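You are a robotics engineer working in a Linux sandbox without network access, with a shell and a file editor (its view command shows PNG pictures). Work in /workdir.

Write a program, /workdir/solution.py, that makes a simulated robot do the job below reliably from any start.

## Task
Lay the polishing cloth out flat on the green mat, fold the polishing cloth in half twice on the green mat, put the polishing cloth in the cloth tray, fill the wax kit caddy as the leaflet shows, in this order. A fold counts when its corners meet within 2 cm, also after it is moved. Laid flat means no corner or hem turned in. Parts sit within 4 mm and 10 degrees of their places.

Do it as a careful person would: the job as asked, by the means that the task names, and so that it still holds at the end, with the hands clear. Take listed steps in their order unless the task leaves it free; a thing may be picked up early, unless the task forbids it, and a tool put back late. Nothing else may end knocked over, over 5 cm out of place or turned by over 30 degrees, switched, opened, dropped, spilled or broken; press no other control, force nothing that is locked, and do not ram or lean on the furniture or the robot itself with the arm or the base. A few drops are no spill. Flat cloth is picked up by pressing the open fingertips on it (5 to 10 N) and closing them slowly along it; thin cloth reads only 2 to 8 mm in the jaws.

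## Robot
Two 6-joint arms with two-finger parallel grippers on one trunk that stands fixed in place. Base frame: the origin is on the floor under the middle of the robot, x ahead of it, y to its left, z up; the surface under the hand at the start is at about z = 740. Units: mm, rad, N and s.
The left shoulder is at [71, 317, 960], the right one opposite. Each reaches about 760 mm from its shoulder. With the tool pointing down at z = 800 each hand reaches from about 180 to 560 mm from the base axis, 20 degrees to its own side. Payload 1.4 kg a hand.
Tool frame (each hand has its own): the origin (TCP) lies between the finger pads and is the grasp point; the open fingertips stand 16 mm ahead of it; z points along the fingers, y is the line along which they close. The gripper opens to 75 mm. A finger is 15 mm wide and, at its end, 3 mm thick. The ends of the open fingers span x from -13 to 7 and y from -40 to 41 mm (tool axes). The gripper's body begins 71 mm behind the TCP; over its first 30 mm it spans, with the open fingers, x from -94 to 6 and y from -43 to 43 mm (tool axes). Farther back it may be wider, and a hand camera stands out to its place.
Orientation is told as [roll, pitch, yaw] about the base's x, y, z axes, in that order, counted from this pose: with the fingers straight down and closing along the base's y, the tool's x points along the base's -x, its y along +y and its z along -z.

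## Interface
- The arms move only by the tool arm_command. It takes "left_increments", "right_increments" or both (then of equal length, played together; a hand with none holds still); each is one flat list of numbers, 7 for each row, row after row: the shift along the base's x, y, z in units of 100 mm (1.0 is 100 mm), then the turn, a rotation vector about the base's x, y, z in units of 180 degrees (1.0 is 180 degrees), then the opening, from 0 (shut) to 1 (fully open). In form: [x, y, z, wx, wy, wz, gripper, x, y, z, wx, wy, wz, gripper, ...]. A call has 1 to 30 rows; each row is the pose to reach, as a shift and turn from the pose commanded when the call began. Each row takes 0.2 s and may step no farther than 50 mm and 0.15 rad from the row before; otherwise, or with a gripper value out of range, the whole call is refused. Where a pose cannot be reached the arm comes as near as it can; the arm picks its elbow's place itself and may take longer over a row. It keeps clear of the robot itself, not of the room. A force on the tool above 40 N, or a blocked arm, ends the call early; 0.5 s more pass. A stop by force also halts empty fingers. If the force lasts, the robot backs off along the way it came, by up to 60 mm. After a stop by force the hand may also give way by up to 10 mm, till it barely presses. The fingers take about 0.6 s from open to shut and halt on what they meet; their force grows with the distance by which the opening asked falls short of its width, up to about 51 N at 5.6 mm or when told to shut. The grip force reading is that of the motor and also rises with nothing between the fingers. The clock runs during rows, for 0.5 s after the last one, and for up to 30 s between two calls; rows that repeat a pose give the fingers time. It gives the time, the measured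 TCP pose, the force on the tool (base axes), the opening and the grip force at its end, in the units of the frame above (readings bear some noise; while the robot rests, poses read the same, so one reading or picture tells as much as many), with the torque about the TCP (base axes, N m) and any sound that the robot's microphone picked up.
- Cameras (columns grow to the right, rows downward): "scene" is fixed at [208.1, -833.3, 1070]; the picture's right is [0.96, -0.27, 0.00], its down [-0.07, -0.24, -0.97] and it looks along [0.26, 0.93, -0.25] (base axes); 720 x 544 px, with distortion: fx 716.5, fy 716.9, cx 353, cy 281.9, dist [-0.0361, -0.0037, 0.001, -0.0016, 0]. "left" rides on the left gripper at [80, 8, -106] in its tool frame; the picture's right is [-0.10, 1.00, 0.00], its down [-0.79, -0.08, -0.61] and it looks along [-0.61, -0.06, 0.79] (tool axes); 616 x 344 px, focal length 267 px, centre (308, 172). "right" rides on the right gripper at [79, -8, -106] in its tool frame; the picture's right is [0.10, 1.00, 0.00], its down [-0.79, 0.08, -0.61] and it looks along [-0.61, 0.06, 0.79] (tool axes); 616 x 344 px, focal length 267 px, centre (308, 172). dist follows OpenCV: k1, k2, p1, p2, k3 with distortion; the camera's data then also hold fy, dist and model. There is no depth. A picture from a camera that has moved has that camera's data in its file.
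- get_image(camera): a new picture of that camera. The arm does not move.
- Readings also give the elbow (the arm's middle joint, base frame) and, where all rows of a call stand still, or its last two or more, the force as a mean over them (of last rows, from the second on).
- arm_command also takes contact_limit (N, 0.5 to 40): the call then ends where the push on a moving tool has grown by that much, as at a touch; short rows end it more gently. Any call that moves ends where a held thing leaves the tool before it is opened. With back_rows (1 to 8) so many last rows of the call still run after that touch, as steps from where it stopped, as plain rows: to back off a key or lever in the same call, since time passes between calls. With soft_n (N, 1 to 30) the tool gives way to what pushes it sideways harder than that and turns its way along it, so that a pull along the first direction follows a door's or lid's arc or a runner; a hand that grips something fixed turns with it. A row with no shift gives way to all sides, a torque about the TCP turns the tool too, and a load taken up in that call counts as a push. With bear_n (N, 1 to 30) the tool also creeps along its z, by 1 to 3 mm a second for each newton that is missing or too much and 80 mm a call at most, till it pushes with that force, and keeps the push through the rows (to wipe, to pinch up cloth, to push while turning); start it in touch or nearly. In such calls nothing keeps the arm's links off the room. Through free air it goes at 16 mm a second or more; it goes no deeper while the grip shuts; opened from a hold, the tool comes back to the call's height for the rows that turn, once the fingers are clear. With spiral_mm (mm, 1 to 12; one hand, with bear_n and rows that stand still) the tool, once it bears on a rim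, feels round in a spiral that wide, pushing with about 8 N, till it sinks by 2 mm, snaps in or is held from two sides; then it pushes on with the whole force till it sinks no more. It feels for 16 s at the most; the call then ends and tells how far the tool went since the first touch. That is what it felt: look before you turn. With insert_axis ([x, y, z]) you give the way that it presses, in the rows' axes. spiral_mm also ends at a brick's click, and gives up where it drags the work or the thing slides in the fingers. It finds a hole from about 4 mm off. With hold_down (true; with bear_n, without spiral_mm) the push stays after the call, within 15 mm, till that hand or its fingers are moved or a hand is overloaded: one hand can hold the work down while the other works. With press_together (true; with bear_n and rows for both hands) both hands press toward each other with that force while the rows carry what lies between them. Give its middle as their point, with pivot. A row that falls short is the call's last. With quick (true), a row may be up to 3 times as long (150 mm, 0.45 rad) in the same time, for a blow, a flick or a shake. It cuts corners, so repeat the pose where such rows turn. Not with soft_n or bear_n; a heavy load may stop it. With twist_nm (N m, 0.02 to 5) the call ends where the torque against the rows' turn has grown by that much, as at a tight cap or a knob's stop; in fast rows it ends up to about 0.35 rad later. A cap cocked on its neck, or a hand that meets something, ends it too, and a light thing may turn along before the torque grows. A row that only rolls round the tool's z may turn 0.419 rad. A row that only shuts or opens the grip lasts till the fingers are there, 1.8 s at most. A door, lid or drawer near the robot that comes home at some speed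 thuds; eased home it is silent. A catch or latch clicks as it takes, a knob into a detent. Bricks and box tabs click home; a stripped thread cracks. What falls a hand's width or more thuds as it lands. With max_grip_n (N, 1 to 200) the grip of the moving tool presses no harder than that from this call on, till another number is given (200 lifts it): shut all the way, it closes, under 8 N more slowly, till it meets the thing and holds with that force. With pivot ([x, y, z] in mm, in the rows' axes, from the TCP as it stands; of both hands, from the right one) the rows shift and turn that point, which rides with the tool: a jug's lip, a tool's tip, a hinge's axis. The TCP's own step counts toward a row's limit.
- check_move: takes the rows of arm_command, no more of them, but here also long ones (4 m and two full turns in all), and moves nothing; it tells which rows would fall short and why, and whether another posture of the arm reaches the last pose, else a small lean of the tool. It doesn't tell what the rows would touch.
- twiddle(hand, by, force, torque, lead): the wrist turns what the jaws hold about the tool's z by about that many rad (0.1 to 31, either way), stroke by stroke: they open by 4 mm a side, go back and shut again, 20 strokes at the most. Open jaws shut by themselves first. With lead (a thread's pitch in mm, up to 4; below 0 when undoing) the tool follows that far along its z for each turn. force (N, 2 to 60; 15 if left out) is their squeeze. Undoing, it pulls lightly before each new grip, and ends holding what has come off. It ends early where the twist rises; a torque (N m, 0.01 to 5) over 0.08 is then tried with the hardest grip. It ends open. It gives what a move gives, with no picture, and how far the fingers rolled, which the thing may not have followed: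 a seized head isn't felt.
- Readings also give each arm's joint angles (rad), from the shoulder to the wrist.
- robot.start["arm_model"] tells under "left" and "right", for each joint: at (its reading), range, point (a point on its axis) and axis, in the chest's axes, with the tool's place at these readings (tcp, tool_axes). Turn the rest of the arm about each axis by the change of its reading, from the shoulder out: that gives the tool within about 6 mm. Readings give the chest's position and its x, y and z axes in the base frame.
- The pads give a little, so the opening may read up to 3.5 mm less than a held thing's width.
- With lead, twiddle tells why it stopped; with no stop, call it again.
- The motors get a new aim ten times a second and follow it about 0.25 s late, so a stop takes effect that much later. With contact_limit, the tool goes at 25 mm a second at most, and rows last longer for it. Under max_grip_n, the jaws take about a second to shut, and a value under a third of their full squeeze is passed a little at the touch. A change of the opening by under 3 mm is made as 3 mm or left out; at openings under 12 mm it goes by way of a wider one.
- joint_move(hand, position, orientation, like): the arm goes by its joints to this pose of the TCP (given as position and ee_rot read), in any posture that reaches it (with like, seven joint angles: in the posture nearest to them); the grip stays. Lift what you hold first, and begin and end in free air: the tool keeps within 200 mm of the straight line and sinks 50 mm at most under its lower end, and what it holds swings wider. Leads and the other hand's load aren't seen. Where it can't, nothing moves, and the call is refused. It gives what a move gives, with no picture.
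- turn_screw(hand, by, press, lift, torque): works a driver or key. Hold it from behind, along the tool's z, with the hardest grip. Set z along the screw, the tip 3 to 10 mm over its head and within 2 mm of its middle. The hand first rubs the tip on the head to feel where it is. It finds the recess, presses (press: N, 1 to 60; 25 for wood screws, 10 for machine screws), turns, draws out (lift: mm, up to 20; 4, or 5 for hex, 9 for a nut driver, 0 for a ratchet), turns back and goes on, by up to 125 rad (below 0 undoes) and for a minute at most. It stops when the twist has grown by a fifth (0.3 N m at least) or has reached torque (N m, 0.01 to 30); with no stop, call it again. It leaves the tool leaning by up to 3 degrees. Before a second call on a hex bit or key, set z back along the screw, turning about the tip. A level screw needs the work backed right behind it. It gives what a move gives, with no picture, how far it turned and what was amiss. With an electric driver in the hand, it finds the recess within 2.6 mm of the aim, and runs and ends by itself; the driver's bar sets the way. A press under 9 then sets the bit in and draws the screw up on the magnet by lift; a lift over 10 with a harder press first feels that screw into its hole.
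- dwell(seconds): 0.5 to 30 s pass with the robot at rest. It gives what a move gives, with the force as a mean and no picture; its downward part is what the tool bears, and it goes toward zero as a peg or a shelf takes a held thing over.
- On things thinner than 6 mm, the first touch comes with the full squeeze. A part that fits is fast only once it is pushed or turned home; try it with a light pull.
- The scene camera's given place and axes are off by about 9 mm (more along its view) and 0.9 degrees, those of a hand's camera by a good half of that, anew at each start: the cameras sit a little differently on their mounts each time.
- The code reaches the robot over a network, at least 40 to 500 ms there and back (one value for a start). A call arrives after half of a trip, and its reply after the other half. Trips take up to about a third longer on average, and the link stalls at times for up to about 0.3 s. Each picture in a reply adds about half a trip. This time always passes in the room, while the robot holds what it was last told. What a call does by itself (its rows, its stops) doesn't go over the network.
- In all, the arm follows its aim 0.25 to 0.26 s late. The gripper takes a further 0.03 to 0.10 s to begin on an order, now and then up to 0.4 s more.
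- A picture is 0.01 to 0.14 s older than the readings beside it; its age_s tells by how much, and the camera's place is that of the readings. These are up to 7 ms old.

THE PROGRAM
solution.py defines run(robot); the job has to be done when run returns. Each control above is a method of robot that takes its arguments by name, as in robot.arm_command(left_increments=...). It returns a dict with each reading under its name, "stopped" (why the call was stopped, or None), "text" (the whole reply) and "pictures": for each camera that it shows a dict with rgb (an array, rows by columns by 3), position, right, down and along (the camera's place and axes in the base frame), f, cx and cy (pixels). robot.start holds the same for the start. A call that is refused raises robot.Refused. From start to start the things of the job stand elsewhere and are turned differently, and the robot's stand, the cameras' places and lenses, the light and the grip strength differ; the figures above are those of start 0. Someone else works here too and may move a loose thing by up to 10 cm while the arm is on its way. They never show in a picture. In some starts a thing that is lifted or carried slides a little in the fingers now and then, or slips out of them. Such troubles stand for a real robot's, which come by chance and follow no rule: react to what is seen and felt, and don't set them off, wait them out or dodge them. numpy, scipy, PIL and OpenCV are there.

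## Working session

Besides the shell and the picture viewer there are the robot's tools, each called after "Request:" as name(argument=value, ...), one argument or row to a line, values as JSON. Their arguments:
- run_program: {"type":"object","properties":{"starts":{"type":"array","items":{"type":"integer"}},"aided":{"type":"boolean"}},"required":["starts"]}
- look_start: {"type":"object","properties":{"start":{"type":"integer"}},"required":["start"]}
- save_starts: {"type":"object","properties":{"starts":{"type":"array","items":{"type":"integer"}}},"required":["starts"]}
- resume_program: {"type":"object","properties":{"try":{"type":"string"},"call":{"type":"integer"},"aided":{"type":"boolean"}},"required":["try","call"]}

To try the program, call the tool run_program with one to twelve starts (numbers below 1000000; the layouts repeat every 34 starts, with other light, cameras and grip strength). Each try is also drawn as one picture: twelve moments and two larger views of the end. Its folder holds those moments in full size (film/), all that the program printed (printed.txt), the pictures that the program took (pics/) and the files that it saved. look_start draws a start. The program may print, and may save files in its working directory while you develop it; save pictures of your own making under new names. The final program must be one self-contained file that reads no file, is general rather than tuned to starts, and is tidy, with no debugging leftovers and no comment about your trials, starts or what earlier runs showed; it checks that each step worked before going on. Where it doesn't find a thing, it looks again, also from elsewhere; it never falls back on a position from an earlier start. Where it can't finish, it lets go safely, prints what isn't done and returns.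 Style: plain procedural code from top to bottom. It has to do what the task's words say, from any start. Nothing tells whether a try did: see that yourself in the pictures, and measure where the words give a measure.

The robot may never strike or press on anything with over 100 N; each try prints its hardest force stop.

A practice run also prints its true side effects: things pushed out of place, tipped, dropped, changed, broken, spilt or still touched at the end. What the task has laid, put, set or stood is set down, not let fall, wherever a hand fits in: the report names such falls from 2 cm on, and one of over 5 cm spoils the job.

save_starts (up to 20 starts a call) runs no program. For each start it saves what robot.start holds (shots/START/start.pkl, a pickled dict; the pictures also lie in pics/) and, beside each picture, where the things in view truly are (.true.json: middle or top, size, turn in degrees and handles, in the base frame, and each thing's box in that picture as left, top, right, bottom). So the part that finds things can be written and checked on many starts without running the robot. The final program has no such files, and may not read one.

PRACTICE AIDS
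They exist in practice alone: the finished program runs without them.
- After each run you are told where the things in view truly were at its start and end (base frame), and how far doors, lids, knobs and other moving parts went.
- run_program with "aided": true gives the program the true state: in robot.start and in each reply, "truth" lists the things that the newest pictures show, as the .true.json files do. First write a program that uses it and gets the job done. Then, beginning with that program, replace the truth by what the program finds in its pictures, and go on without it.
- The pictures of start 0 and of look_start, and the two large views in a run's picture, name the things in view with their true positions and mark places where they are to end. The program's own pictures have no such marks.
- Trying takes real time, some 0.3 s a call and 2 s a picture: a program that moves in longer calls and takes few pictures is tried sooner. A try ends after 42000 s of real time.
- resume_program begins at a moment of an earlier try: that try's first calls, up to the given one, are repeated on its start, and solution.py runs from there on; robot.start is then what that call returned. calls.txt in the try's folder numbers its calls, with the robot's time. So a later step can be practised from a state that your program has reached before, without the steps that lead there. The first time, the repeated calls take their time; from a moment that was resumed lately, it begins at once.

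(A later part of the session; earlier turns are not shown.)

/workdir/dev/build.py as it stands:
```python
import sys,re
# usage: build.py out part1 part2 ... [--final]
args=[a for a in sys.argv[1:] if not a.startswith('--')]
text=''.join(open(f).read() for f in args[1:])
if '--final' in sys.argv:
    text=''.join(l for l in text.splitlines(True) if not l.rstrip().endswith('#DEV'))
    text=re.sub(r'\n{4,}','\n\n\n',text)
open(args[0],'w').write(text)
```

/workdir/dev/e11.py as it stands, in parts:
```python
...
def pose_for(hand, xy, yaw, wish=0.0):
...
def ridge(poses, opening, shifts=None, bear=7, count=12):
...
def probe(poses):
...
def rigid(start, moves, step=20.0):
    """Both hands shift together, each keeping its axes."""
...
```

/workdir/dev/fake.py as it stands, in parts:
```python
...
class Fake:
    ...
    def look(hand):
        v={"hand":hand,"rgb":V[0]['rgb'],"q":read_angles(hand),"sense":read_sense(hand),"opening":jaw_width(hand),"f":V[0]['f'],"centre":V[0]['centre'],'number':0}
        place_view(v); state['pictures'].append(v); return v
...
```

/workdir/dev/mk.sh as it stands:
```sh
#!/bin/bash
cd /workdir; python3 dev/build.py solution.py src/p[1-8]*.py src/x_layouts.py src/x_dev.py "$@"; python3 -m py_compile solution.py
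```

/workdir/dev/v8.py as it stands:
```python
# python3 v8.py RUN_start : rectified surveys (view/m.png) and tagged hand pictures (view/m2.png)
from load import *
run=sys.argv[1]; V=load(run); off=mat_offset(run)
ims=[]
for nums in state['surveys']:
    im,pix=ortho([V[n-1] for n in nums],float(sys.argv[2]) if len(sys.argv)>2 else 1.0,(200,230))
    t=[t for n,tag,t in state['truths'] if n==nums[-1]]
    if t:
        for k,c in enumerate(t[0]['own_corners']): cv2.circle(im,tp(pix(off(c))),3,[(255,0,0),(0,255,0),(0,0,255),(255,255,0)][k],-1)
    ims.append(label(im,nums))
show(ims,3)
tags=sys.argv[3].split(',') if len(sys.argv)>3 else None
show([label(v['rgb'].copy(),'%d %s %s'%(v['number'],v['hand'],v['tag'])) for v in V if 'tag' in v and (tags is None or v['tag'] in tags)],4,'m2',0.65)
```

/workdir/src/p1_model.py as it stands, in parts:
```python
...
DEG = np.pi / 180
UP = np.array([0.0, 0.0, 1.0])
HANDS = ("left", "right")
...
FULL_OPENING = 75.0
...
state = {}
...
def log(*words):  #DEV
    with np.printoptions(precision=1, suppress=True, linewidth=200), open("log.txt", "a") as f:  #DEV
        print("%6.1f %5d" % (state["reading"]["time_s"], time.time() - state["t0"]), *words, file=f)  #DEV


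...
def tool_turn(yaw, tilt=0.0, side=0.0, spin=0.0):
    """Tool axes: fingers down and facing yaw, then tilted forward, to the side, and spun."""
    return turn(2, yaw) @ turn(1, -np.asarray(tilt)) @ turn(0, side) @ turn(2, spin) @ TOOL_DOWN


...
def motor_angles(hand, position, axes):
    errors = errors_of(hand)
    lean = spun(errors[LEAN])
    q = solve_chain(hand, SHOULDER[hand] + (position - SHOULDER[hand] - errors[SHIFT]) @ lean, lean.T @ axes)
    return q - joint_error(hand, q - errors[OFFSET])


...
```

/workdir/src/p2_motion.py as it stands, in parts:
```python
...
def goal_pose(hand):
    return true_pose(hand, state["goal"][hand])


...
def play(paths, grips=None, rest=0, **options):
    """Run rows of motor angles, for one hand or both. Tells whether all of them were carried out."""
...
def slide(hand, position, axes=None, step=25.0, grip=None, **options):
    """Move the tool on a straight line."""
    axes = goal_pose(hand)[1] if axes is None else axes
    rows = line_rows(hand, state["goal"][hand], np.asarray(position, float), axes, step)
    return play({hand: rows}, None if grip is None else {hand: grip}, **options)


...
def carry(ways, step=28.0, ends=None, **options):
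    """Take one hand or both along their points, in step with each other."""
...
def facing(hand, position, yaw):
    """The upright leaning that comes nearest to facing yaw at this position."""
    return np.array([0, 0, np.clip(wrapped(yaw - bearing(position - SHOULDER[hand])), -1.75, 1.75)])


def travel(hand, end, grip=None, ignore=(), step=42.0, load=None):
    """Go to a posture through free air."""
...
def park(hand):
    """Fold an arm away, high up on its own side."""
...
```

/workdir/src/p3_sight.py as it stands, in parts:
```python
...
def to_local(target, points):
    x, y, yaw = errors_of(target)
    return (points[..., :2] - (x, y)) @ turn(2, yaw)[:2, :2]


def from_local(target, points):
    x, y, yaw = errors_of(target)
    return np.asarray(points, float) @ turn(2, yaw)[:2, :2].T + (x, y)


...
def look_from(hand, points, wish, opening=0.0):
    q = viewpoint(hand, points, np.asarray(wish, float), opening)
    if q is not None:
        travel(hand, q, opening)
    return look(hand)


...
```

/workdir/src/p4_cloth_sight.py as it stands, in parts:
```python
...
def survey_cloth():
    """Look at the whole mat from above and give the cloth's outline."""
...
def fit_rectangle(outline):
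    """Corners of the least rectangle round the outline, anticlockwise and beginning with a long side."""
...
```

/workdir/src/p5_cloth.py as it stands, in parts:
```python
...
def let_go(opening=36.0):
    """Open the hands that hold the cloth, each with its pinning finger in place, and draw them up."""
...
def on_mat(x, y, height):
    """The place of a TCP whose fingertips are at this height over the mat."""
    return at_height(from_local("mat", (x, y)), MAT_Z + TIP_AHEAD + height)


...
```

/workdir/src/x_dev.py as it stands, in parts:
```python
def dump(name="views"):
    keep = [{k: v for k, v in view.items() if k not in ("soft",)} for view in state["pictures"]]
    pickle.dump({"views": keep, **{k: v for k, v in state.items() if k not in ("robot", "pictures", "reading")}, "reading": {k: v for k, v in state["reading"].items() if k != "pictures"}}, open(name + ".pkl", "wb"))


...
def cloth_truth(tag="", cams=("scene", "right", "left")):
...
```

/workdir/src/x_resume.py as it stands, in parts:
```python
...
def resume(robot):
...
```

```bash
cd /workdir; cat src/p5_cloth.py dev/e11.py src/x_dev.py src/x_resume.py | cut -c1-400
```

```text
# ---------------------------------------------------------------- handling the cloth

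def beside(outline, point, ways):
    """How far a fingertip has to stand from a point on the cloth, along each way, to be off the cloth."""
    mask = cv2.fillPoly(np.zeros((200, 200), np.uint8), [np.round(outline - point + 100).astype(np.int32)], 1)
    spots = 100 + np.arange(80)[:, None, None] * ways[:, None, None] + np.array([-5, 0, 5])[:, None] * across(ways)[:, None, None]
    blocked = maximum_filter1d(sample(mask, spots).max(-1), 13, origin=-6)
    return np.where(blocked.all(1), 80, np.argmin(blocked, 1))


def plan_pinch(hand, outline, point, closing, leeway=90, other=None, later=None, bite=None):
    """The best way to pinch the cloth at a point near its border, the jaws closing about along a bearing; or None.

    Flat cloth buckles only if a finger meets its hem from the mat. So either both fingers stand beside
    the cloth, or one pins it while the other sweeps the hem up against it.
    later tells where the hand is to go with the cloth and by how much it is to turn it.
    """
    bite = state.get("bite", 30.0) if bite is None else bite
    change, flip, tilt = combinations(np.arange(-leeway, leeway + 1, 7.5) * DEG, [0, np.pi], np.arange(-40, 43, 4) * DEG)
    way, yaw = heading(closing + change + flip), closing + change + flip - np.pi / 2
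    ahead, behind = beside(outline, point, way), beside(outline, point, -way)
    sweep = np.where(ahead + behind < FULL_OPENING - 18, 0, np.where(ahead < behind, 1, -1))
    hem = np.minimum(np.minimum(ahead, behind), 45)
    opening = np.where(sweep == 0, np.minimum(ahead + behind + 28, FULL_OPENING), bite + 13)
    shut = np.where(sweep == 0, (ahead - behind) / 2, sweep * (hem - bite))
    axes = tool_turn(yaw, tilt, -sweep * state.get("roll", 1.5) * DEG)
    touch = apply(axes, np.c_[5.5 * np.clip(tilt * 20, -1, 1), 0 * tilt, 0 * tilt + TIP_AHEAD])
    starts, ends = (at_height(point + along[:, None] * way, MAT_Z + 3) - touch for along in (shut + sweep * opening / 2, shut))
    q = np.array([motor_angles(hand, place + rise * UP, axes) for place, rise in ((starts, 0), (starts, 50), (starts, -13), (ends, -13), (ends, 40))])
    cost = 0.7 * np.abs(tilt) + np.abs(change) + 0.15 * np.abs(q[0, :, 5]) + np.maximum(hem - 30, 0) / 15
    if later is not None:
        cost += 0.5 * np.maximum(np.abs(wrapped(yaw + later[1] - bearing(later[0] - SHOULDER[hand]))) - 1.75, 0)
    usable = np.nonzero(slack(q).min(0) > 0.01)[0]
    if not len(usable):
        return None
    gap = clearance(hand, q[:2, usable], 60.0, ("arm",) if other is None else (), other).min(0)
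    cost = np.where(gap < 8, np.inf, cost[usable] + np.maximum(25 - gap, 0) / 25)
    if not np.isfinite(cost.min()):
        return None
    best = usable[np.argmin(cost)]
    hems = [ahead[best], -behind[best]] if sweep[best] == 0 else [sweep[best] * hem[best]]
    return {"cost": cost.min(), "start": starts[best], "end": ends[best], "axes": axes[best], "opening": float(opening[best]), "sweep": sweep[best],
            "yaw": yaw[best], "q": q[0, best], "gathered": point + np.array([shut[best], *hems])[:, None] * way[best]}


def pinch(plans):
    """Press the open fingertips down and close them along the cloth. Tells whether every hand holds cloth."""
    for hand in sorted(plans, key=lambda name: name != near_hand()):
        plan = state["holding"][hand] = plans[hand]
        travel(hand, motor_angles(hand, plan["start"] + 50 * UP, plan["axes"]), plan["opening"])
    play({hand: line_rows(hand, state["goal"][hand], plan["start"] + 10 * UP, plan["axes"], 16) for hand, plan in plans.items()})
    settle(plans, 2.0, 1)
    play({hand: line_rows(hand, state["goal"][hand], plan["start"] - 11 * UP, plan["axes"], 8) for hand, plan in plans.items()})
    for hand in plans:  #DEV
        look(hand)["tag"] = "pinch"  #DEV
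    for _ in range(3):
        count = int(max(jaw_width(hand) for hand in plans) / 5) + 1
        if play({hand: motor_angles(hand, *straight(goal_pose(hand), (plan["end"] - 10 * UP, plan["axes"]), count)) for hand, plan in plans.items()},
                {hand: np.linspace(jaw_width(hand), 0, count + 1)[1:] for hand in plans}, rest=1):
            break
    for hand in plans:  #DEV
        look(hand)["tag"] = "shut"  #DEV
    carry({hand: [plan["end"] + 25 * UP] for hand, plan in plans.items()}, 14, {hand: leaning(hand, plan["end"], plan["axes"]) for hand, plan in plans.items()})
    for hand in plans:  #DEV
        look(hand)["tag"] = "lifted"  #DEV
    log("PINCHED", [jaw_width(hand) for hand in plans], [(int(plan["sweep"]), int(plan["opening"]), int(leaning(hand, plan["end"], plan["axes"])[0] / DEG)) for hand, plan in plans.items()])  #DEV
    return holds()


def holds():
    return all(jaw_width(hand) > 0.6 for hand in state["holding"])


def let_go(opening=36.0):
    """Open the hands that hold the cloth, each with its pinning finger in place, and draw them up."""
    poses = {hand: goal_pose(hand) for hand in state["holding"]}
    ends = {hand: at_height(position + state["holding"][hand]["sweep"] * axes[:, 1] * (opening / 2 - 4), position[2]) for hand, (position, axes) in poses.items()}
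    leanings = {hand: leaning(hand, *pose) for hand, pose in poses.items()}
    paths = {hand: carry_rows(hand, np.linspace(pose[0], ends[hand] + 3 * UP, 4)[1:], leanings[hand]) for hand, pose in poses.items()}
    play({hand: rows for hand, rows in paths.items() if rows is not None}, {hand: opening * np.array([0.4, 0.7, 1]) for hand in poses})
    for hand in poses:  #DEV
        look(hand)["tag"] = "opened"  #DEV
    carry({hand: [ends[hand] + 80 * UP] for hand in poses}, 22, leanings)
    state["holding"].clear()


def on_mat(x, y, height):
    """The place of a TCP whose fingertips are at this height over the mat."""
    return at_height(from_local("mat", (x, y)), MAT_Z + TIP_AHEAD + height)


def draw_out(outline, tip, inset, bite):
    """Lift the cloth by one tip and drag it across the mat, so that a true corner trails behind."""
    middle = errors_of("mat")[:2]
    x = np.clip(380 - middle[0], -60, 20)
    for hand in sorted(HANDS, key=lambda name: (name == "left") == (middle[1] < 75)):
        slant = 50 if hand == "left" else -50
        start, end = on_mat(x - slant, max(-370, -260 - middle[1]) if hand == "left" else -370, 430), on_mat(x + slant, 190, 12)
        turning = np.pi / 2 - bearing(tip["out"])
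        plan = plan_pinch(hand, outline, tip["xy"] - inset * tip["out"], bearing(tip["out"]) + np.pi / 2, later=(end, turning), bite=bite)
        if plan:
            break
    else:
        raise GiveUp("the cloth lies out of reach")
    park(OTHER[hand])
    held = pinch({hand: plan})
    if held:
        carry({hand: [at_height(goal_pose(hand)[0], MAT_Z + 250), start + 25 * UP, start, at_height(start * 0.35 + end * 0.65, MAT_Z + 175), end]},
              30, {hand: facing(hand, end, plan["yaw"] + turning)})
        held = holds()
    let_go()
    return held


def plan_pair(outline, first, second, width, diagonal=False, slant=0.0):
    """Pinches for both hands at two corners that are width apart when the cloth is taut; or None."""
    best = None
    for tips in (dict(zip(HANDS, (first, second))), dict(zip(HANDS, (second, first)))):
        line = unit(tips["left"]["xy"] - tips["right"]["xy"])
        turning = wrapped(np.pi / 2 + errors_of("mat")[2] - bearing(line))
        plans = {}
        for hand, sign in zip(HANDS, (1, -1)):
            tip = tips[hand]
            inset = 21 + 5 * state["misses"] + 8 * (tip["angle"] < 60 * DEG)
            plan = plan_pinch(hand, outline, tip["xy"] - inset * tip["out"], bearing(tip["out"] if diagonal else line) + np.pi / 2 + sign * slant,
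                              other=plans["left"]["q"] if plans else None, later=(on_mat(0, sign * 150, 0), turning))
            if plan is None:
                break
            lost = ((tip["xy"] - plan["gathered"]) @ line * sign).max()
            plan["place"] = np.array([(tip["xy"] - plan["gathered"][0]) @ across(line), sign * (width / 2 - lost + state["stretch"] / 2)])
            plan["final yaw"] = plan["yaw"] + turning
            plans[hand] = plan
        else:
            cost = plans["left"]["cost"] + plans["right"]["cost"] + 3 * (line[1] < 0)
            if best is None or cost < best["cost"]:
                best = {"cost": cost, "plans": plans, "width": width, "way": np.sign((outline.mean(0) - first["xy"]) @ across(line))}
    return best


def lift_and_lay(pair, depth, start_x, end_x):
    """Lift the cloth taut between both hands till it hangs free, then lay it down along x, the held line last."""
    plans = pair["plans"]
    start_x, end_x = max(start_x, 185 - errors_of("mat")[0]), max(end_x, 195 - errors_of("mat")[0])
    hang = depth - max(abs(plan["place"][0]) for plan in plans.values())

    def points(share, height):
        return {hand: on_mat(*(plan["place"] + (end_x, -6)) * (share, 1) + ((1 - share) * start_x, 0), height) for hand, plan in plans.items()}

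    held = pinch(plans)
    if held:
        tops = points(0, hang + 45)
        carry({hand: [at_height(goal_pose(hand)[0] * 0.7 + tops[hand] * 0.3, MAT_Z + 0.7 * hang), tops[hand]] for hand in HANDS}, 32)
        cloth_truth("hanging")  #DEV
        stops = [points(*stop) for stop in ((0.05, hang + 15), (0.3, 0.8 * hang), (0.62, 0.45 * hang), (0.88, 35), (1, state["release"]))]
        carry({hand: [stop[hand] for stop in stops] for hand in HANDS}, 24, {hand: facing(hand, stops[-1][hand], plans[hand]["final yaw"]) for hand in HANDS})
        cloth_truth("held")  #DEV
        for hand in plans:  #DEV
            look(hand)["tag"] = "held"  #DEV
        held = holds()
    let_go()
    return held


def lies_flat(outline):
    corners = fit_rectangle(outline)
    sides = length(corners[1:3] - corners[:2])
    missing = length(outline - corners[:, None]).min(1)
    log("rectangle", to_local("mat", corners).round().tolist(), "sides", sides, "missing", missing, "area %.3f" % (area_of(outline) / (4 * CLOTH_HALF.prod())))  #DEV
    return np.all(np.abs(sides - 2 * CLOTH_HALF[::-1]) < 20) and missing.max() < 25 and area_of(outline) > 0.93 * 4 * CLOTH_HALF.prod()


def flaw(tip):
    """How unlike a true corner of the cloth a tip looks."""
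    return max(0, tip["angle"] - 95 * DEG) / (12 * DEG) + max(0, 85 * DEG - tip["angle"]) / (40 * DEG) + min(tip["crooked"], 5) / 4


def edge_doubt(first, second, width):
    """How unlike the ends of a hem of this length two tips look."""
    line = second["xy"] - first["xy"]
    doubt = max(0, length(line) - width - 10) / 8 + max(0, width - length(line) - 5) / 20
    for tip, way in ((first, line), (second, -line)):
        astray = abs(abs(wrapped(bearing(way) - bearing(-tip["out"]))) - tip["angle"] / 2)
        doubt += flaw(tip) + max(0, astray - 8 * DEG) / (14 * DEG if tip["angle"] > 75 * DEG else 30 * DEG)
    return doubt


def spread_cloth():
    """Work the cloth open until it lies flat on the mat. Gives its outline.

    Dragged by any point, the cloth trails a corner; dragged by that, the opposite one. Laid by these two it
    shows the other corners, so that it can be taken by the ends of one hem.
    """
    last, width, state["misses"] = None, None, 0
    for _ in range(state["rounds"]):
        outline = survey_cloth()
        cloth_truth("survey", ("left", "right", "scene"))  #DEV
        if lies_flat(outline):
            return outline
        tips = tips_of(outline)
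        share = area_of(outline) / (4 * CLOTH_HALF.prod())
        log("tips", [(*to_local("mat", tip["xy"]).round().astype(int).tolist(), int(tip["angle"] / DEG), round(float(tip["crooked"]), 1)) for tip in tips])  #DEV
        limit = 6.0 if last == "diagonal" or share > 0.62 else 2.0
        edges = []
        for a, b in itertools.combinations(tips, 2):
            lengthwise = last == "edge" and abs(np.sin(bearing(a["xy"] - b["xy"]) - errors_of("mat")[2])) > 0.9
            edges.append(min([(edge_doubt(a, b, hem), a, b, hem) for hem in ([width] if lengthwise else 2 * CLOTH_HALF)], key=lambda edge: edge[0]))
        edges = sorted([edge for edge in edges if edge[0] < limit], key=lambda edge: edge[0])[:5]
        options = [(doubt, plan_pair(outline, a, b, hem)) for doubt, a, b, hem in edges]
        options = [(doubt + 1.2 * pair["cost"] + 2.0 * (pair["width"] < 2 * CLOTH_HALF[1]), pair) for doubt, pair in options if pair]
        ends = max(itertools.combinations(tips, 2), key=lambda ends: length(ends[0]["xy"] - ends[1]["xy"]))
        span = length(ends[0]["xy"] - ends[1]["xy"])
        diagonal = last in ("corner", "diagonal") and span > 385 and plan_pair(outline, *ends, min(span + 35, 2 * length(CLOTH_HALF)), True)
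        if options:
            step, pair = "edge", min(options, key=lambda option: option[0])[1]
            width = pair["width"]
            half = CLOTH_HALF.sum() - width / 2
            shift = np.clip(410 - errors_of("mat")[0], half - 171, 171 - half)
            log("ACT edge", pair["width"], pair["way"], [to_local("mat", plan["gathered"][0]) for plan in pair["plans"].values()], [plan["place"] for plan in pair["plans"].values()], [round(float(option[0]), 1) for option in options])  #DEV
            done = lift_and_lay(pair, 2 * half, pair["way"] * -(half + 65) + shift, pair["way"] * half + shift)
        elif diagonal:
            log("ACT diagonal", span, [plan["place"] for plan in diagonal["plans"].values()])  #DEV
            step, done = "diagonal", lift_and_lay(diagonal, 216, 190 + np.clip(410 - errors_of("mat")[0], -40, 0), -130)
        else:
            if last in ("any", "corner"):
                held = max(tips, key=lambda tip: to_local("mat", tip["xy"])[1])
                tip = max(tips, key=lambda tip: length(tip["xy"] - held["xy"]) - 10 * flaw(tip))
            else:
                tip = max(tips, key=lambda tip: length(tip["xy"] - outline.mean(0)) - 40 * flaw(tip))
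            step = "corner" if last in ("any", "corner") or (last and flaw(tip) < 0.5) else "any"
            log("ACT", step, to_local("mat", tip["xy"]))  #DEV
            done = draw_out(outline, tip, (21 if step == "corner" else 26) + 5 * state["misses"], 32 if step == "corner" else 48)
        last, state["misses"] = (step, 0) if done else (last, (state["misses"] + 1) % 3)
    raise GiveUp("the cloth would not lie flat")


def resync(hand):
    _, _, position, axes = chain(hand, state["aim"][hand])
    rot = Rotation.from_matrix(axes @ TOOL_DOWN.T).as_euler("xyz")
    state["reading"] = state["robot"].joint_move(hand=hand, position=position.tolist(), orientation=rot.tolist(), like=state["reading"][hand + "_joint angles"])


def pose_for(hand, xy, yaw, wish=0.0):
    tilt = np.arange(-40, 43, 2) * DEG
    axes = tool_turn(yaw, tilt)
    touch = apply(axes, np.c_[5.5 * np.clip(tilt * 20, -1, 1), 0 * tilt, 0 * tilt + TIP_AHEAD])
    place = at_height(xy, MAT_Z + 3) - touch
    ok = np.min([slack(motor_angles(hand, place + rise * UP, axes)) for rise in (-25, 0, 50)], 0) > 0.01
    k = np.argmin(np.where(ok, np.abs(tilt - wish), 9))
    log("pose", hand, place[k], tilt[k] / DEG, ok[k])
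    return place[k], axes[k]


def ridge(poses, opening, shifts=None, bear=7, count=12):
    shifts = shifts or {hand: np.zeros(3) for hand in poses}
    for hand, (p, a) in poses.items():
        state["holding"][hand] = {"sweep": 0}
        travel(hand, motor_angles(hand, p + 50 * UP, a), opening[hand], ignore=("arm",) if len(state["pictures"]) > 12 else ())
    play({hand: line_rows(hand, state["goal"][hand], p + 14 * UP, a, 16) for hand, (p, a) in poses.items()})
    settle(poses, 2.0, 2)
    play({hand: line_rows(hand, state["goal"][hand], p - 2 * UP, a, 8) for hand, (p, a) in poses.items()})
    for hand in poses:
        look(hand)["tag"] = "pinch"
    for _ in range(3):
        n = int(max(jaw_width(hand) for hand in poses) / 4.2) + 1
        paths = {hand: np.vstack([[state["goal"][hand]] * 3, motor_angles(hand, *straight(goal_pose(hand), (p + shifts[hand] - 2 * UP, a), n))]) for hand, (p, a) in poses.items()}
        if play(paths, {hand: np.r_[[jaw_width(hand)] * 3, np.linspace(jaw_width(hand), 0, n + 1)[1:]] for hand in poses}, rest=1, bear_n=bear):
            break
    for hand in poses:
        look(hand)["tag"] = "shut"
    cloth_truth("shut")
    play({hand: line_rows(hand, state["goal"][hand], p + shifts[hand] + 45 * UP, a, 14) for hand, (p, a) in poses.items()})
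    for hand in poses:
        resync(hand)
    log("RIDGE", [jaw_width(hand) for hand in poses])


def probe(poses):
    increments = {}
    for hand, (p, a) in poses.items():
        _, _, origin, origin_axes = chain(hand, state["aim"][hand])
        _, _, p, a = chain(hand, motor_angles(hand, p, a))
        if np.isnan(p).any():
            return "nan"
        increments[hand + "_increments"] = np.r_[(p - origin) / 100, turn_between(origin_axes, a) / np.pi, 0.6].tolist()
    return state["robot"].check_move(**increments)["text"]


def rigid(start, moves, step=20.0):
    """Both hands shift together, each keeping its axes."""
    along = np.r_[0, np.cumsum(length(np.diff(np.vstack([start, moves]), axis=0)))]
    marks = np.linspace(0, along[-1], int(along[-1] / step) + 2)[1:]
    shift = np.stack([np.interp(marks, along, c) for c in np.vstack([start, moves]).T], -1) - start
    paths = {}
    for hand in HANDS:
        position, axes = goal_pose(hand)
        back = state.setdefault("base axes", {}).setdefault(hand, axes)
        extra = np.arange(0, 50, 2) * DEG
        options = motor_angles(hand, (position + shift)[:, None], spun(-extra[:, None] * back[:, 1]) @ back)
        need = np.argmax(slack(options) > 0.005, 1).astype(float)
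        for k in range(len(need) - 2, -1, -1):
            need[k] = max(need[k], need[k + 1] - 2)
        for k in range(1, len(need)):
            need[k] = max(need[k], need[k - 1] - 2)
        paths[hand] = options[np.arange(len(need)), need.astype(int)]
        log("extra tilt", hand, need * 2)
    log("slack", [slack(rows).min() for rows in paths.values()])
    return play(paths)


def iron(hand, outer, way, opening, bear, stroke):
    way = unit(way)
    yaw = min((bearing(way) + np.pi / 2, bearing(way) - np.pi / 2), key=lambda yaw: abs(wrapped(yaw - bearing(outer - SHOULDER[hand][:2]))))
    p, a = pose_for(hand, outer - way * opening / 2, yaw)
    travel(hand, motor_angles(hand, p + 50 * UP, a), opening)
    slide(hand, p + 25 * UP)
    settle([hand], 2.0, 2)
    slide(hand, p - 2 * UP, step=10)
    look(hand)["tag"] = "iron"
    shift = at_height(way, 0) * stroke / 2
    n = int(stroke / 5)
    play({hand: np.vstack([[state["goal"][hand]] * 3, motor_angles(hand, *straight(goal_pose(hand), (p + shift - 2 * UP, a), n))])},
         {hand: np.r_[[opening] * 3, np.linspace(opening, opening + stroke, n + 1)[1:]]}, rest=8, bear_n=bear)
    look(hand)["tag"] = "ironed"
    cloth_truth("ironed")
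    slide(hand, p + shift + 70 * UP)
    resync(hand)
    look(hand)["tag"] = "after"
    cloth_truth("after")


def run(robot):
    resume(robot)
    try:
        iron("left", from_local("mat", (-137, 166)), np.array([-1, 1.]), 22., 3, 35)
        iron("right", from_local("mat", (120, -143)), np.array([0.65, -1]), 15., 3, 38)
        slide("right", goal_pose("right")[0] + (-120, -60, 30))
        yaws = {"left": -np.pi / 2, "right": np.pi / 2}
        ridge({hand: pose_for(hand, from_local("mat", (5, y)), yaws[hand]) for hand, y in (("left", 158), ("right", -150))}, {"left": 50., "right": 50.})

        def through(stops, step=22):
            ways = {hand: [on_mat(x, y, height) for x, height in stops] for hand, y in (("left", 158), ("right", -152))}
            carry(ways, step, {hand: facing(hand, ways[hand][-1], yaws[hand]) for hand in HANDS})

        through([(30, 120), (130, 150)])
        cloth_truth("hanging")
        through([(130, 135), (70, 112), (20, 70), (-40, 22), (-112, 8)])
        cloth_truth("held")
        let_go(30)
        outline = survey_cloth()
        cloth_truth("survey", ("left", "right", "scene"))
        corners = fit_rectangle(outline)
        middle = corners.mean(0)
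        band = outline[np.abs(outline[:, 1] - middle[1]) < 15]
        near, far = band[:, 0].min(), band[:, 0].max()
        log("strip", near, far, middle)
        left = pose_for("left", (near + 10, middle[1]), 0.0, 38 * DEG)
        right = pose_for("right", (far - 28 + 21, middle[1]), np.pi / 2, 30 * DEG)
        travel("left", motor_angles("left", left[0] + 60 * UP, left[1]), 50.)
        travel("right", motor_angles("right", right[0] + 60 * UP + (40, -100, 0), right[1]), 42., ignore=("arm",))
        for closer in (0, 10, 21, 30, 40, 55):
            log("PROBE", right[0][0] - closer - left[0][0], repr(probe({"left": (left[0] + 50 * UP, left[1]), "right": (right[0] + (-closer, 0, 50), right[1])})))
        ridge({"left": left, "right": right}, {"left": 50., "right": 42.}, {"left": np.zeros(3), "right": np.array([-21., 0, 0])})
        rigid(np.array([0, 0, 45.]), np.array([[0, 0, 120], [0, 40, 185.]]))
        cloth_truth("hanging")
        for hand in HANDS:
            look(hand)["tag"] = "hanging"
        rigid(np.array([0, 40, 185.]), np.array([[0, 40, 165], [0, -25, 140], [0, -80, 90], [0, -140, 30], [0, -175, 12.]]))
        cloth_truth("held")
        for hand in HANDS:
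            look(hand)["tag"] = "held"
        play({}, {hand: [12, 22, 30] for hand in HANDS})
        rigid(np.zeros(3), np.array([[0, 0, 70.]]))
        slide("right", goal_pose("right")[0] + (30, -120, 50))
        state["holding"].clear()
        survey_cloth()
        cloth_truth("survey", ("left", "right", "scene"))
    except Exception as e:
        log("GIVEUP", repr(e))
    finally:
        dump()
def dump(name="views"):
    keep = [{k: v for k, v in view.items() if k not in ("soft",)} for view in state["pictures"]]
    pickle.dump({"views": keep, **{k: v for k, v in state.items() if k not in ("robot", "pictures", "reading")}, "reading": {k: v for k, v in state["reading"].items() if k != "pictures"}}, open(name + ".pkl", "wb"))


def truth(name, cam="scene"):
    r = state["robot"].get_image(camera=cam)
    for t in r.get("truth", []):
        if t["name"] == name:
            return t


SHAPES = {"polish bottle": [(21, 115)], "glass rinse bottle": [(19, 110)], "tire gel bottle": [(17, 100)], "detailing brush": [(13, 129), (35, 30)],
          "car wax tin": [(28, 46)], "buffing pad": [(23, 55)], "waxing pad": [(23, 55)]}


def layout():
    if "layout" in state:
        return state["layout"]
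    things = {t["name"]: t for t in state["robot"].start["truth"]}
    return min(LAYOUTS, key=lambda s: sum(length(np.array(things[k]["centre"][:2]) - v) for k, v in LAYOUTS[s].items() if k in things))


def from_true(xy):
    return from_local("mat", np.asarray(xy, float)[..., :2] - LAYOUTS[layout()]["cloth tray"] - (0, 355))


def true_room():
    x, y, yaw = errors_of("mat")
    for name, shape in SHAPES.items():
        state["parts"][name] = {"xy": from_true(LAYOUTS[layout()][name]), "foot": 740.0, "shape": shape}
    state["fixtures"]["tray"] = (at_height(from_local("mat", (0, -355)), 754), turn(2, yaw), np.array([128, 113, 14.0]))
    state["fixtures"]["leaflet"] = (np.array([x + 228 + 65 + 40, y - 30, 872 - 20]), turn(1, 0.46), np.array([45, 260, 150.0]))


def cloth_truth(tag="", cams=("scene", "right", "left")):
    t = None
    for cam in cams:
        t = t or truth("polishing cloth", cam)
    if t is None:
        return None
    c = np.array(t["own_corners"])
    log("TRUTH", tag, np.c_[c[:, :2] - LAYOUTS[layout()]["cloth tray"] - (0, 355), c[:, 2] - 743].astype(int).tolist(), "open", t["lies_open"], "top", t["top_z"] - 743, "sides", length(c - np.roll(c, -1, 0)).round(), "diag", length(c[:2] - c[2:]).round())
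    state.setdefault("truths", []).append((len(state["pictures"]), tag, t))
    return t


RESUME = 'eJzsvXk8lk37Py5kaZUl2uwkIVuyzolSKilLCEVCksragmQPEaE9ZYlCVEjCNactsqZEpJRsWaOyF9/ncx0X9+fh1+v3/f5/zx/PP889M+dcjZnjON7LeDNefXiFjtrOR4uFsti4uB47cdjVJjp05Um3E47npCyOnHK2kTrh5uB67LCz8+Fz0aFLLJxtjpw66eLq7HbENToqOnQh9b+MDmU+aQ3/SVT0brqA6K0LrKIvRutHi+1esFszINpuYehCa9dzjjb/04XeVjE6OAj+X4bQBarRurq6u6b/06j/s5vONdoqWJONno7uxbHmkI0GkaS7cyr3m3w7wvFj2ZSciCKR7+ilz+uYSjh8Nku4kBhFaH48PU5yPiHoaC134PhaoWFtQq


def resume(robot):
    import base64, zlib
    kept = pickle.loads(zlib.decompress(base64.b64decode(RESUME)))
    state.clear()
    state.update(robot=robot, aim={}, goal={}, sense={}, grip={}, holding={}, pictures=[], t0=time.time(), floor=870, misses=0, **kept)
    state["reading"] = robot.dwell(seconds=0.5)
    for hand in HANDS:
        q = read_angles(hand)
        park_q = np.array([(1 if hand == "left" else -1) * 0.75, -0.15, 1.65, 1.35, 0.0, 0.0])
        aim = kept["aim0"].get(hand, park_q + FRICTION_LAG * np.sign(park_q - q))
        state["aim"][hand], state["goal"][hand], state["sense"][hand], state["grip"][hand] = aim, q, np.zeros(6), jaw_width(hand)
        log("resume", hand, (aim - q) / DEG)
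```

```bash
cd /workdir; python3 - <<'E'
s=open('dev/e11.py').read()
head=s[:s.index("def run(robot):")]
run='''def run(robot):
    resume(robot)
    try:
        yaws = {"left": -np.pi / 2, "right": np.pi / 2}
        ridge({hand: pose_for(hand, from_local("mat", (5, y)), yaws[hand]) for hand, y in (("left", 158), ("right", -150))}, {"left": 50., "right": 50.})

        def through(stops, step=22):
            ways = {hand: [on_mat(x, y, height) for x, height in stops] for hand, y in (("left", 158), ("right", -152))}
            carry(ways, step, {hand: facing(hand, ways[hand][-1], yaws[hand]) for hand in HANDS})

        through([(30, 120), (150, 150)])
        through([(150, 135), (90, 112), (40, 70), (-20, 22), (-92, 8)])
        let_go(30)
        outline = survey_cloth()
        cloth_truth("survey", ("left", "right", "scene"))
        corners = fit_rectangle(outline)
        middle = corners.mean(0)
        band = outline[np.abs(outline[:, 1] - middle[1]) < 15]
        near, far = band[:, 0].min(), band[:, 0].max()
        log("strip", near, far, middle)
        right = pose_for("right", (far - 28 + 21, middle[1]), np.pi / 2, 30 * DEG)
        travel("left", motor_angles("left", np.array([near, middle[1], 830]), tool_turn(0.0, 20 * DEG)), 50.)
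        travel("right", motor_angles("right", right[0] + 60 * UP + (40, -100, 0), right[1]), 42., ignore=("arm",))
        for tilt in (30, 26, 22, 18, 14):
            left = pose_for("left", (near + 12, middle[1]), 0.0, tilt * DEG)
            text = probe({"left": (left[0] - 25 * UP, left[1]), "right": (right[0] + (-25, 0, -25), right[1])})
            log("PROBE", tilt, repr(text))
            if "fall" not in text and "meet" not in text:
                break
        ridge({"left": left, "right": right}, {"left": 50., "right": 42.}, {"left": np.zeros(3), "right": np.array([-21., 0, 0])})
        rigid(np.array([0, 0, 45.]), np.array([[0, 0, 120], [0, 40, 185.]]))
        cloth_truth("hanging")
        for hand in HANDS:
            look(hand)["tag"] = "hanging"
        rigid(np.array([0, 40, 185.]), np.array([[0, 40, 165], [0, -25, 140], [0, -80, 90], [0, -140, 30], [0, -195, 12.]]))
        cloth_truth("held")
        for hand in HANDS:
            look(hand)["tag"] = "held"
        play({}, {hand: [12, 22, 30] for hand in HANDS})
        rigid(np.zeros(3), np.array([[0, 0, 70.]]))
        slide("right", goal_pose("right")[0] + (30, -120, 50))
        state["holding"].clear()
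        outline = survey_cloth()
        cloth_truth("survey", ("left", "right", "scene"))
        middle = fit_rectangle(outline).mean(0)
        band = outline[np.abs(outline[:, 0] - middle[0]) < 12]
        edge = band[:, 1].min()
        log("pack", middle, edge, band[:, 1].max())
        park("left")
        pose = pose_for("right", (middle[0], edge + 32 - 23), 0.0)
        ridge({"right": pose}, {"right": 46.}, {"right": np.array([0, 23., 0])})
        cloth_truth("lifted")
        x = to_local("mat", middle)[0]
        ways = [on_mat(x, -230, 50), on_mat(0, -330, 50), on_mat(0, -410, 45), on_mat(0, -432, 10)]
        carry({"right": ways}, 16, {"right": facing("right", ways[-1], 0.0)})
        cloth_truth("in tray")
        look("right")["tag"] = "in tray"
        let_go(24)
        spot = on_mat(0, -355, 0)
        look_from("right", spot + 130 * np.array([[1, 1, 0], [1, -1, 0], [-1, 1, 0], [-1, -1, 0]]), spot + (-30, 0, 300), FULL_OPENING)["tag"] = "tray"
        cloth_truth("end", ("right", "scene"))
    except Exception as e:
        log("GIVEUP", repr(e))
    finally:
        dump()
'''
open('dev/e12.py','w').write(head+run)
E
dev/mk.sh src/x_resume.py dev/e12.py; grep PROBE runs/015*/log.txt | cut -c1-300 | head -3
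```

```text
 479.6   370 PROBE 138.5165244603736 'every row is in reach'
 479.6   371 PROBE 128.5165244603736 'every row is in reach'
 479.6   372 PROBE 117.5165244603736 'every row is in reach'
```

Request:
resume_program(
  try="009_start3",
  call=191,
  aided=true,
)

```text
start 3: the program ran to its end; ended at 455 s after 47 calls; force stops 0; side effects: wx cloth is still touched; picture: runs/016_start3/film.png
truly, at the start (base frame, mm): polishing cloth middle [461.0, 136.0, 765.0], its own corners [[501.0, 185.0, 744.0], [548.0, 113.0, 752.0], [355.0, 112.0, 744.0], [479.0, 203.0, 761.0]], 25% lying open; green mat top [440.0, 150.0, 743.0], turned -90.0 degrees; tray top [440.0, -205.0, 744.0], turned -90.0 degrees; wax kit caddy middle [543.0, 599.0, 755.0], turned 85.0 degrees; polish bottle middle [718.0, 475.0, 797.0], turned -14.0 degrees; glass rinse bottle middle [418.0, 590.0, 795.0], turned -120.0 degrees; tire gel bottle middle [524.0, 403.0, 790.0], turned 97.0 degrees; detailing brush middle [611.0, 412.0, 806.0], turned -85.0 degrees; car wax tin middle [282.0, 429.0, 763.0], turned -79.0 degrees; buffing pad middle [313.0, 587.0, 767.0], turned 23.0 degrees; waxing pad middle [310.0, 513.0, 767.0], turned -75.0 degrees; cloth tray middle [440.0, -205.0, 754.0], turned -90.0 degrees
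truly, at the end (base frame, mm): polishing cloth middle [419.0, 153.0, 747.0], its own corners [[474.0, 324.0, 752.0], [487.0, 5.0, 762.0], [479.0, -28.0, 744.0], [463.0, 312.0, 750.0]], 47% lying open; green mat top [440.0, 150.0, 743.0], turned -90.0 degrees; wax kit caddy middle [543.0, 599.0, 755.0], turned 85.0 degrees; polish bottle middle [718.0, 475.0, 797.0], turned -14.0 degrees; glass rinse bottle middle [418.0, 590.0, 795.0], turned -120.0 degrees; tire gel bottle middle [524.0, 403.0, 790.0], turned 97.0 degrees; detailing brush middle [611.0, 412.0, 806.0], turned -85.0 degrees; car wax tin middle [282.0, 429.0, 763.0], turned -79.0 degrees; buffing pad middle [313.0, 587.0, 767.0], turned 23.0 degrees; waxing pad middle [310.0, 513.0, 767.0], turned -75.0 degrees; drying block middle [611.0, 412.0, 755.0], turned -85.0 degrees; cloth tray middle [440.0, -205.0, 754.0], turned -90.0 degrees; leaflet middle [828.0, 80.0, 873.0], turned -87.0 degrees
```

```bash
cd /workdir; cut -c1-330 runs/016_start3/log.txt | grep -v "picture\|mat points" | tail -60
```

```text
 371.4     3 resume left [-0.1 -1.3 -0.  -1.   0.3 -0.6]
 371.4     3 resume right [ 0.  -0.5  1.4  0.5  0.7  0. ]
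 371.4     3 pose left [431.7 302.  762. ] 0.0 True
 371.4     3 pose right [426.6  -6.  762. ] 0.0 True
 374.4    10   left 10 rows to [431.7 302.  812. ] off [ 0.8 -1.  -0.6] F [4.1, -1.0, 0.6] w 49.9  
 379.1    21   right 19 rows to [426.5  -6.  812. ] off [ 2.1 -2.6  7.4] F [-8.3, -7.5, 0.4] w 50.5  
 380.6    24   right 3 rows to [426.5  -6.  776. ] off [-0.2 -3.1  8.3] F [-0.8, 0.4, 1.6] w 50.5  
 380.6    24   left 3 rows to [431.7 302.  776. ] off [-0.4 -0.7 -0.8] F [1.5, -0.6, 1.5] w 49.9  
 381.8    27   settle [array([-0.4, -0.7, -0.8]), array([-4. , -6.7, -0.1])]
 382.9    30   settle [array([-0.4, -0.7, -0.8]), array([-5.2, -2.8,  1.5])]
 384.4    35   right 2 rows to [426.5  -6.  760. ] off [-2.7 -3.8  4.2] F [-2.6, -3.3, 1.6] w 50.5  
 384.4    35   left 2 rows to [431.7 302.  760. ] off [ 0.2 -0.8  3.6] F [-0.9, -0.3, 4.8] w 49.9  
 394.8   144   right 17 rows to [426.5  -6.  760. ] off [-1.5 -1.4 -2.6] F [-3.0, -1.8, 10.4] w 2.2  
 394.8   144   left 17 rows to [431.7 302.  760. ] off [1.5 0.6 1.8] F [-1.4, -1.2, 10.7] w 2.5  
 394.8   165 TRUTH shut [[137, 184, 1], [126, -166, 17], [-124, -175, 1], [-122, 175, 1]] open 0.89 top 19.0 sides [351. 251. 350. 259.] diag [444. 422.]
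 398.5   184   right 4 rows to [426.5  -6.  807. ] off [ -1.8  -2.5 -34.3] F [-4.5, -3.1, -1.2] w 2.2  
 398.5   184   left 4 rows to [431.7 302.  807. ] off [ -0.3  -1.  -16. ] F [0.6, -0.4, -2.8] w 2.5  
 400.8   204 RIDGE [2.5, 2.2]
 404.0   233   right 10 rows to [571.5 -10.4 909. ] off [-3.3 -0.1 -9.2] F [9.7, 8.2, 1.7] w 2.2  
 404.0   233   left 10 rows to [576.7 299.6 909. ] off [-1.8 -0.6 -0.5] F [-13.8, 0.6, -2.9] w 2.5  
 408.1   271   right 14 rows to [329.5  -6.5 767. ] off [ 2.8 -2.7 -1.7] F [4.4, 4.6, -0.9] w 2.2  
 408.1   271   left 14 rows to [334.7 303.6 767. ] off [ 6.6 -1.4 -0.3] F [4.6, -0.8, -0.9] w 2.5  
 409.6   284   right 3 rows to [329.4  -6.6 769.9] off [-0.9 -4.7 -4.3] F [1.1, 0.2, -0.8] w 29.8  
 409.6   284   left 3 rows to [334.6 303.6 770. ] off [-3.6 -0.4 -2.3] F [3.4, 0.8, -2.9] w 30.1  
 412.7   300   right 4 rows to [329.4  -6.6 846.9] off [ 0.1 -3.  -4.8] F [-0.9, 0.1, -3.3] w 29.8  
 412.7   300   left 4 rows to [334.6 303.6 847. ] off [-1.3 -0.4 -2.2] F [-0.5, 1.1, -2.1] w 30.1  
 417.5   309   right 19 rows to [ 218.8 -455.4 1051.1] off [ 0.1 -0.1 -1.3] F [2.5, 0.0, 0.9] w 29.8  
 420.4   316   left 8 rows to [ 382.3   74.9 1040.2] off [-2.2 -0.7  0.7] F [-0.4, 1.8, -0.3] w 74.7  
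 424.9   326   left 14 rows to [371.4 179.7 966.6] off [-0.3 -1.   2.3] F [-0.4, 0.5, -0.1] w 74.7  
 428.6   335   left 10 rows to [425.4 163.6 967.9] off [0.5 0.8 0.7] F [-7.0, 0.6, -3.1] w 74.7  
 428.6   339 TRUTH survey [[47, 181, 12], [36, -166, 19], [42, -178, 1], [35, 167, 11]] open 0.5 top 19.0 sides [347.  22. 345.  18.] diag [359. 333.]
 428.6   339 strip 326.6048345106402 476.6048345106402 [398.8 148.4]
 428.6   339 pose right [469.6 142.9 762. ] 38.0 True
 432.0   344   left 6 rows to [326.6 148.4 830. ] off [ 0.4  2.  -1. ] F [5.3, -2.0, -1.1] w 49.6  
 437.2   356   right 21 rows to [509.5  42.8 821.9] off [1.3 1.8 4.6] F [-10.4, -5.8, 0.4] w 41.9  
 437.2   356 pose left [335.4 148.4 762.6] 29.999999999999996 True
 437.2   357 PROBE 30 'every row is in reach'
 438.9   360   left 2 rows to [335.3 148.4 812.6] off [-0.8  1.7 -1.6] F [3.4, -1.2, -1.3] w 49.6  
 440.5   364   right 3 rows to [469.5 142.8 811.9] off [4.8 2.6 3.1] F [-10.4, -9.0, -0.2] w 41.9  
 442.1   368   right 3 rows to [469.5 142.8 775.9] off [0.5 0.9 5.2] F [4.7, 4.6, 1.2] w 41.9  
 442.1   368   left 3 rows to [335.3 148.4 776.6] off [-0.9  1.3 -0.2] F [-0.7, 0.7, 2.1] w 49.6  
 443.2   370   settle [array([-0.9,  1.3, -0.2]), array([ 0.3, -1.1, -3.7])]
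 444.3   373   settle [array([-0.9,  1.3, -0.2]), array([-0.4,  0.7, -1.3])]
 445.6   378   right 2 rows to [469.5 142.8 759.9] off [-0.7  0.9  4.5] F [-8.4, -7.8, 2.0] w 41.9  
 445.6   378   left 2 rows to [335.3 148.4 760.6] off [-1.6  0.7  3.6] F [-1.2, 2.7, 10.0] w 49.6  
 451.2   428   right 16 rows to [448.5 142.8 759.9] off [13.5 32.4 -1.7] F [-0.8, -4.4, 7.3] w 0.0  
 451.2   428   left 16 rows to [335.3 148.4 760.6] off [ 7.6 -3.1  3.7] F [-5.5, 0.9, 13.2] w 2.2  
 451.2   447 TRUTH shut [[34, 174, 9], [47, -145, 19], [39, -178, 1], [23, 162, 7]] open 0.47 top 23.0 sides [319.  38. 340.  16.] diag [352. 308.]
 454.1   460   right 4 rows to [448.5 142.8 806.9] off [  7.4  35.1 -43.8] F [-9.4, -11.5, 2.8] w 0.0  [('left hand out of reach, approached as far as the arm can', 'row 1 (row 1: the arm would meet the other arm; short by 15.0 mm and 0.017 rad)')]
 454.1   460   left 4 rows to [335.3 148.4 807.6] off [  6.9  -3.2 -43.5] F [-3.1, 0.2, 7.2] w 2.2  [('left hand out of reach, approached as far as the arm can', 'row 1 (row 1: the arm would meet the other arm; short by 15.0 mm and 0.017 rad)')]
 454.1   460   TEXT ['left hand out of reach, approached as far as the arm can: row 1 (row 1: the arm would meet the other arm; short by 15.0 mm and 0.017 rad)']
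 454.1   464 GIVEUP Refused('it found no way there; nothing moved')
```

```bash
cd /workdir/dev; python3 v8.py 016_start3 1.2 pinch,shut 2>&1 | tail -3; ls ../runs/016_start3/film | head -20
```

```text
00_369s.png
01_395s.png
02_395s.png
03_397s.png
04_397s.png
05_418s.png
06_418s.png
07_441s.png
08_441s.png
09_453s.png
10_453s.png
11_455s.png
```

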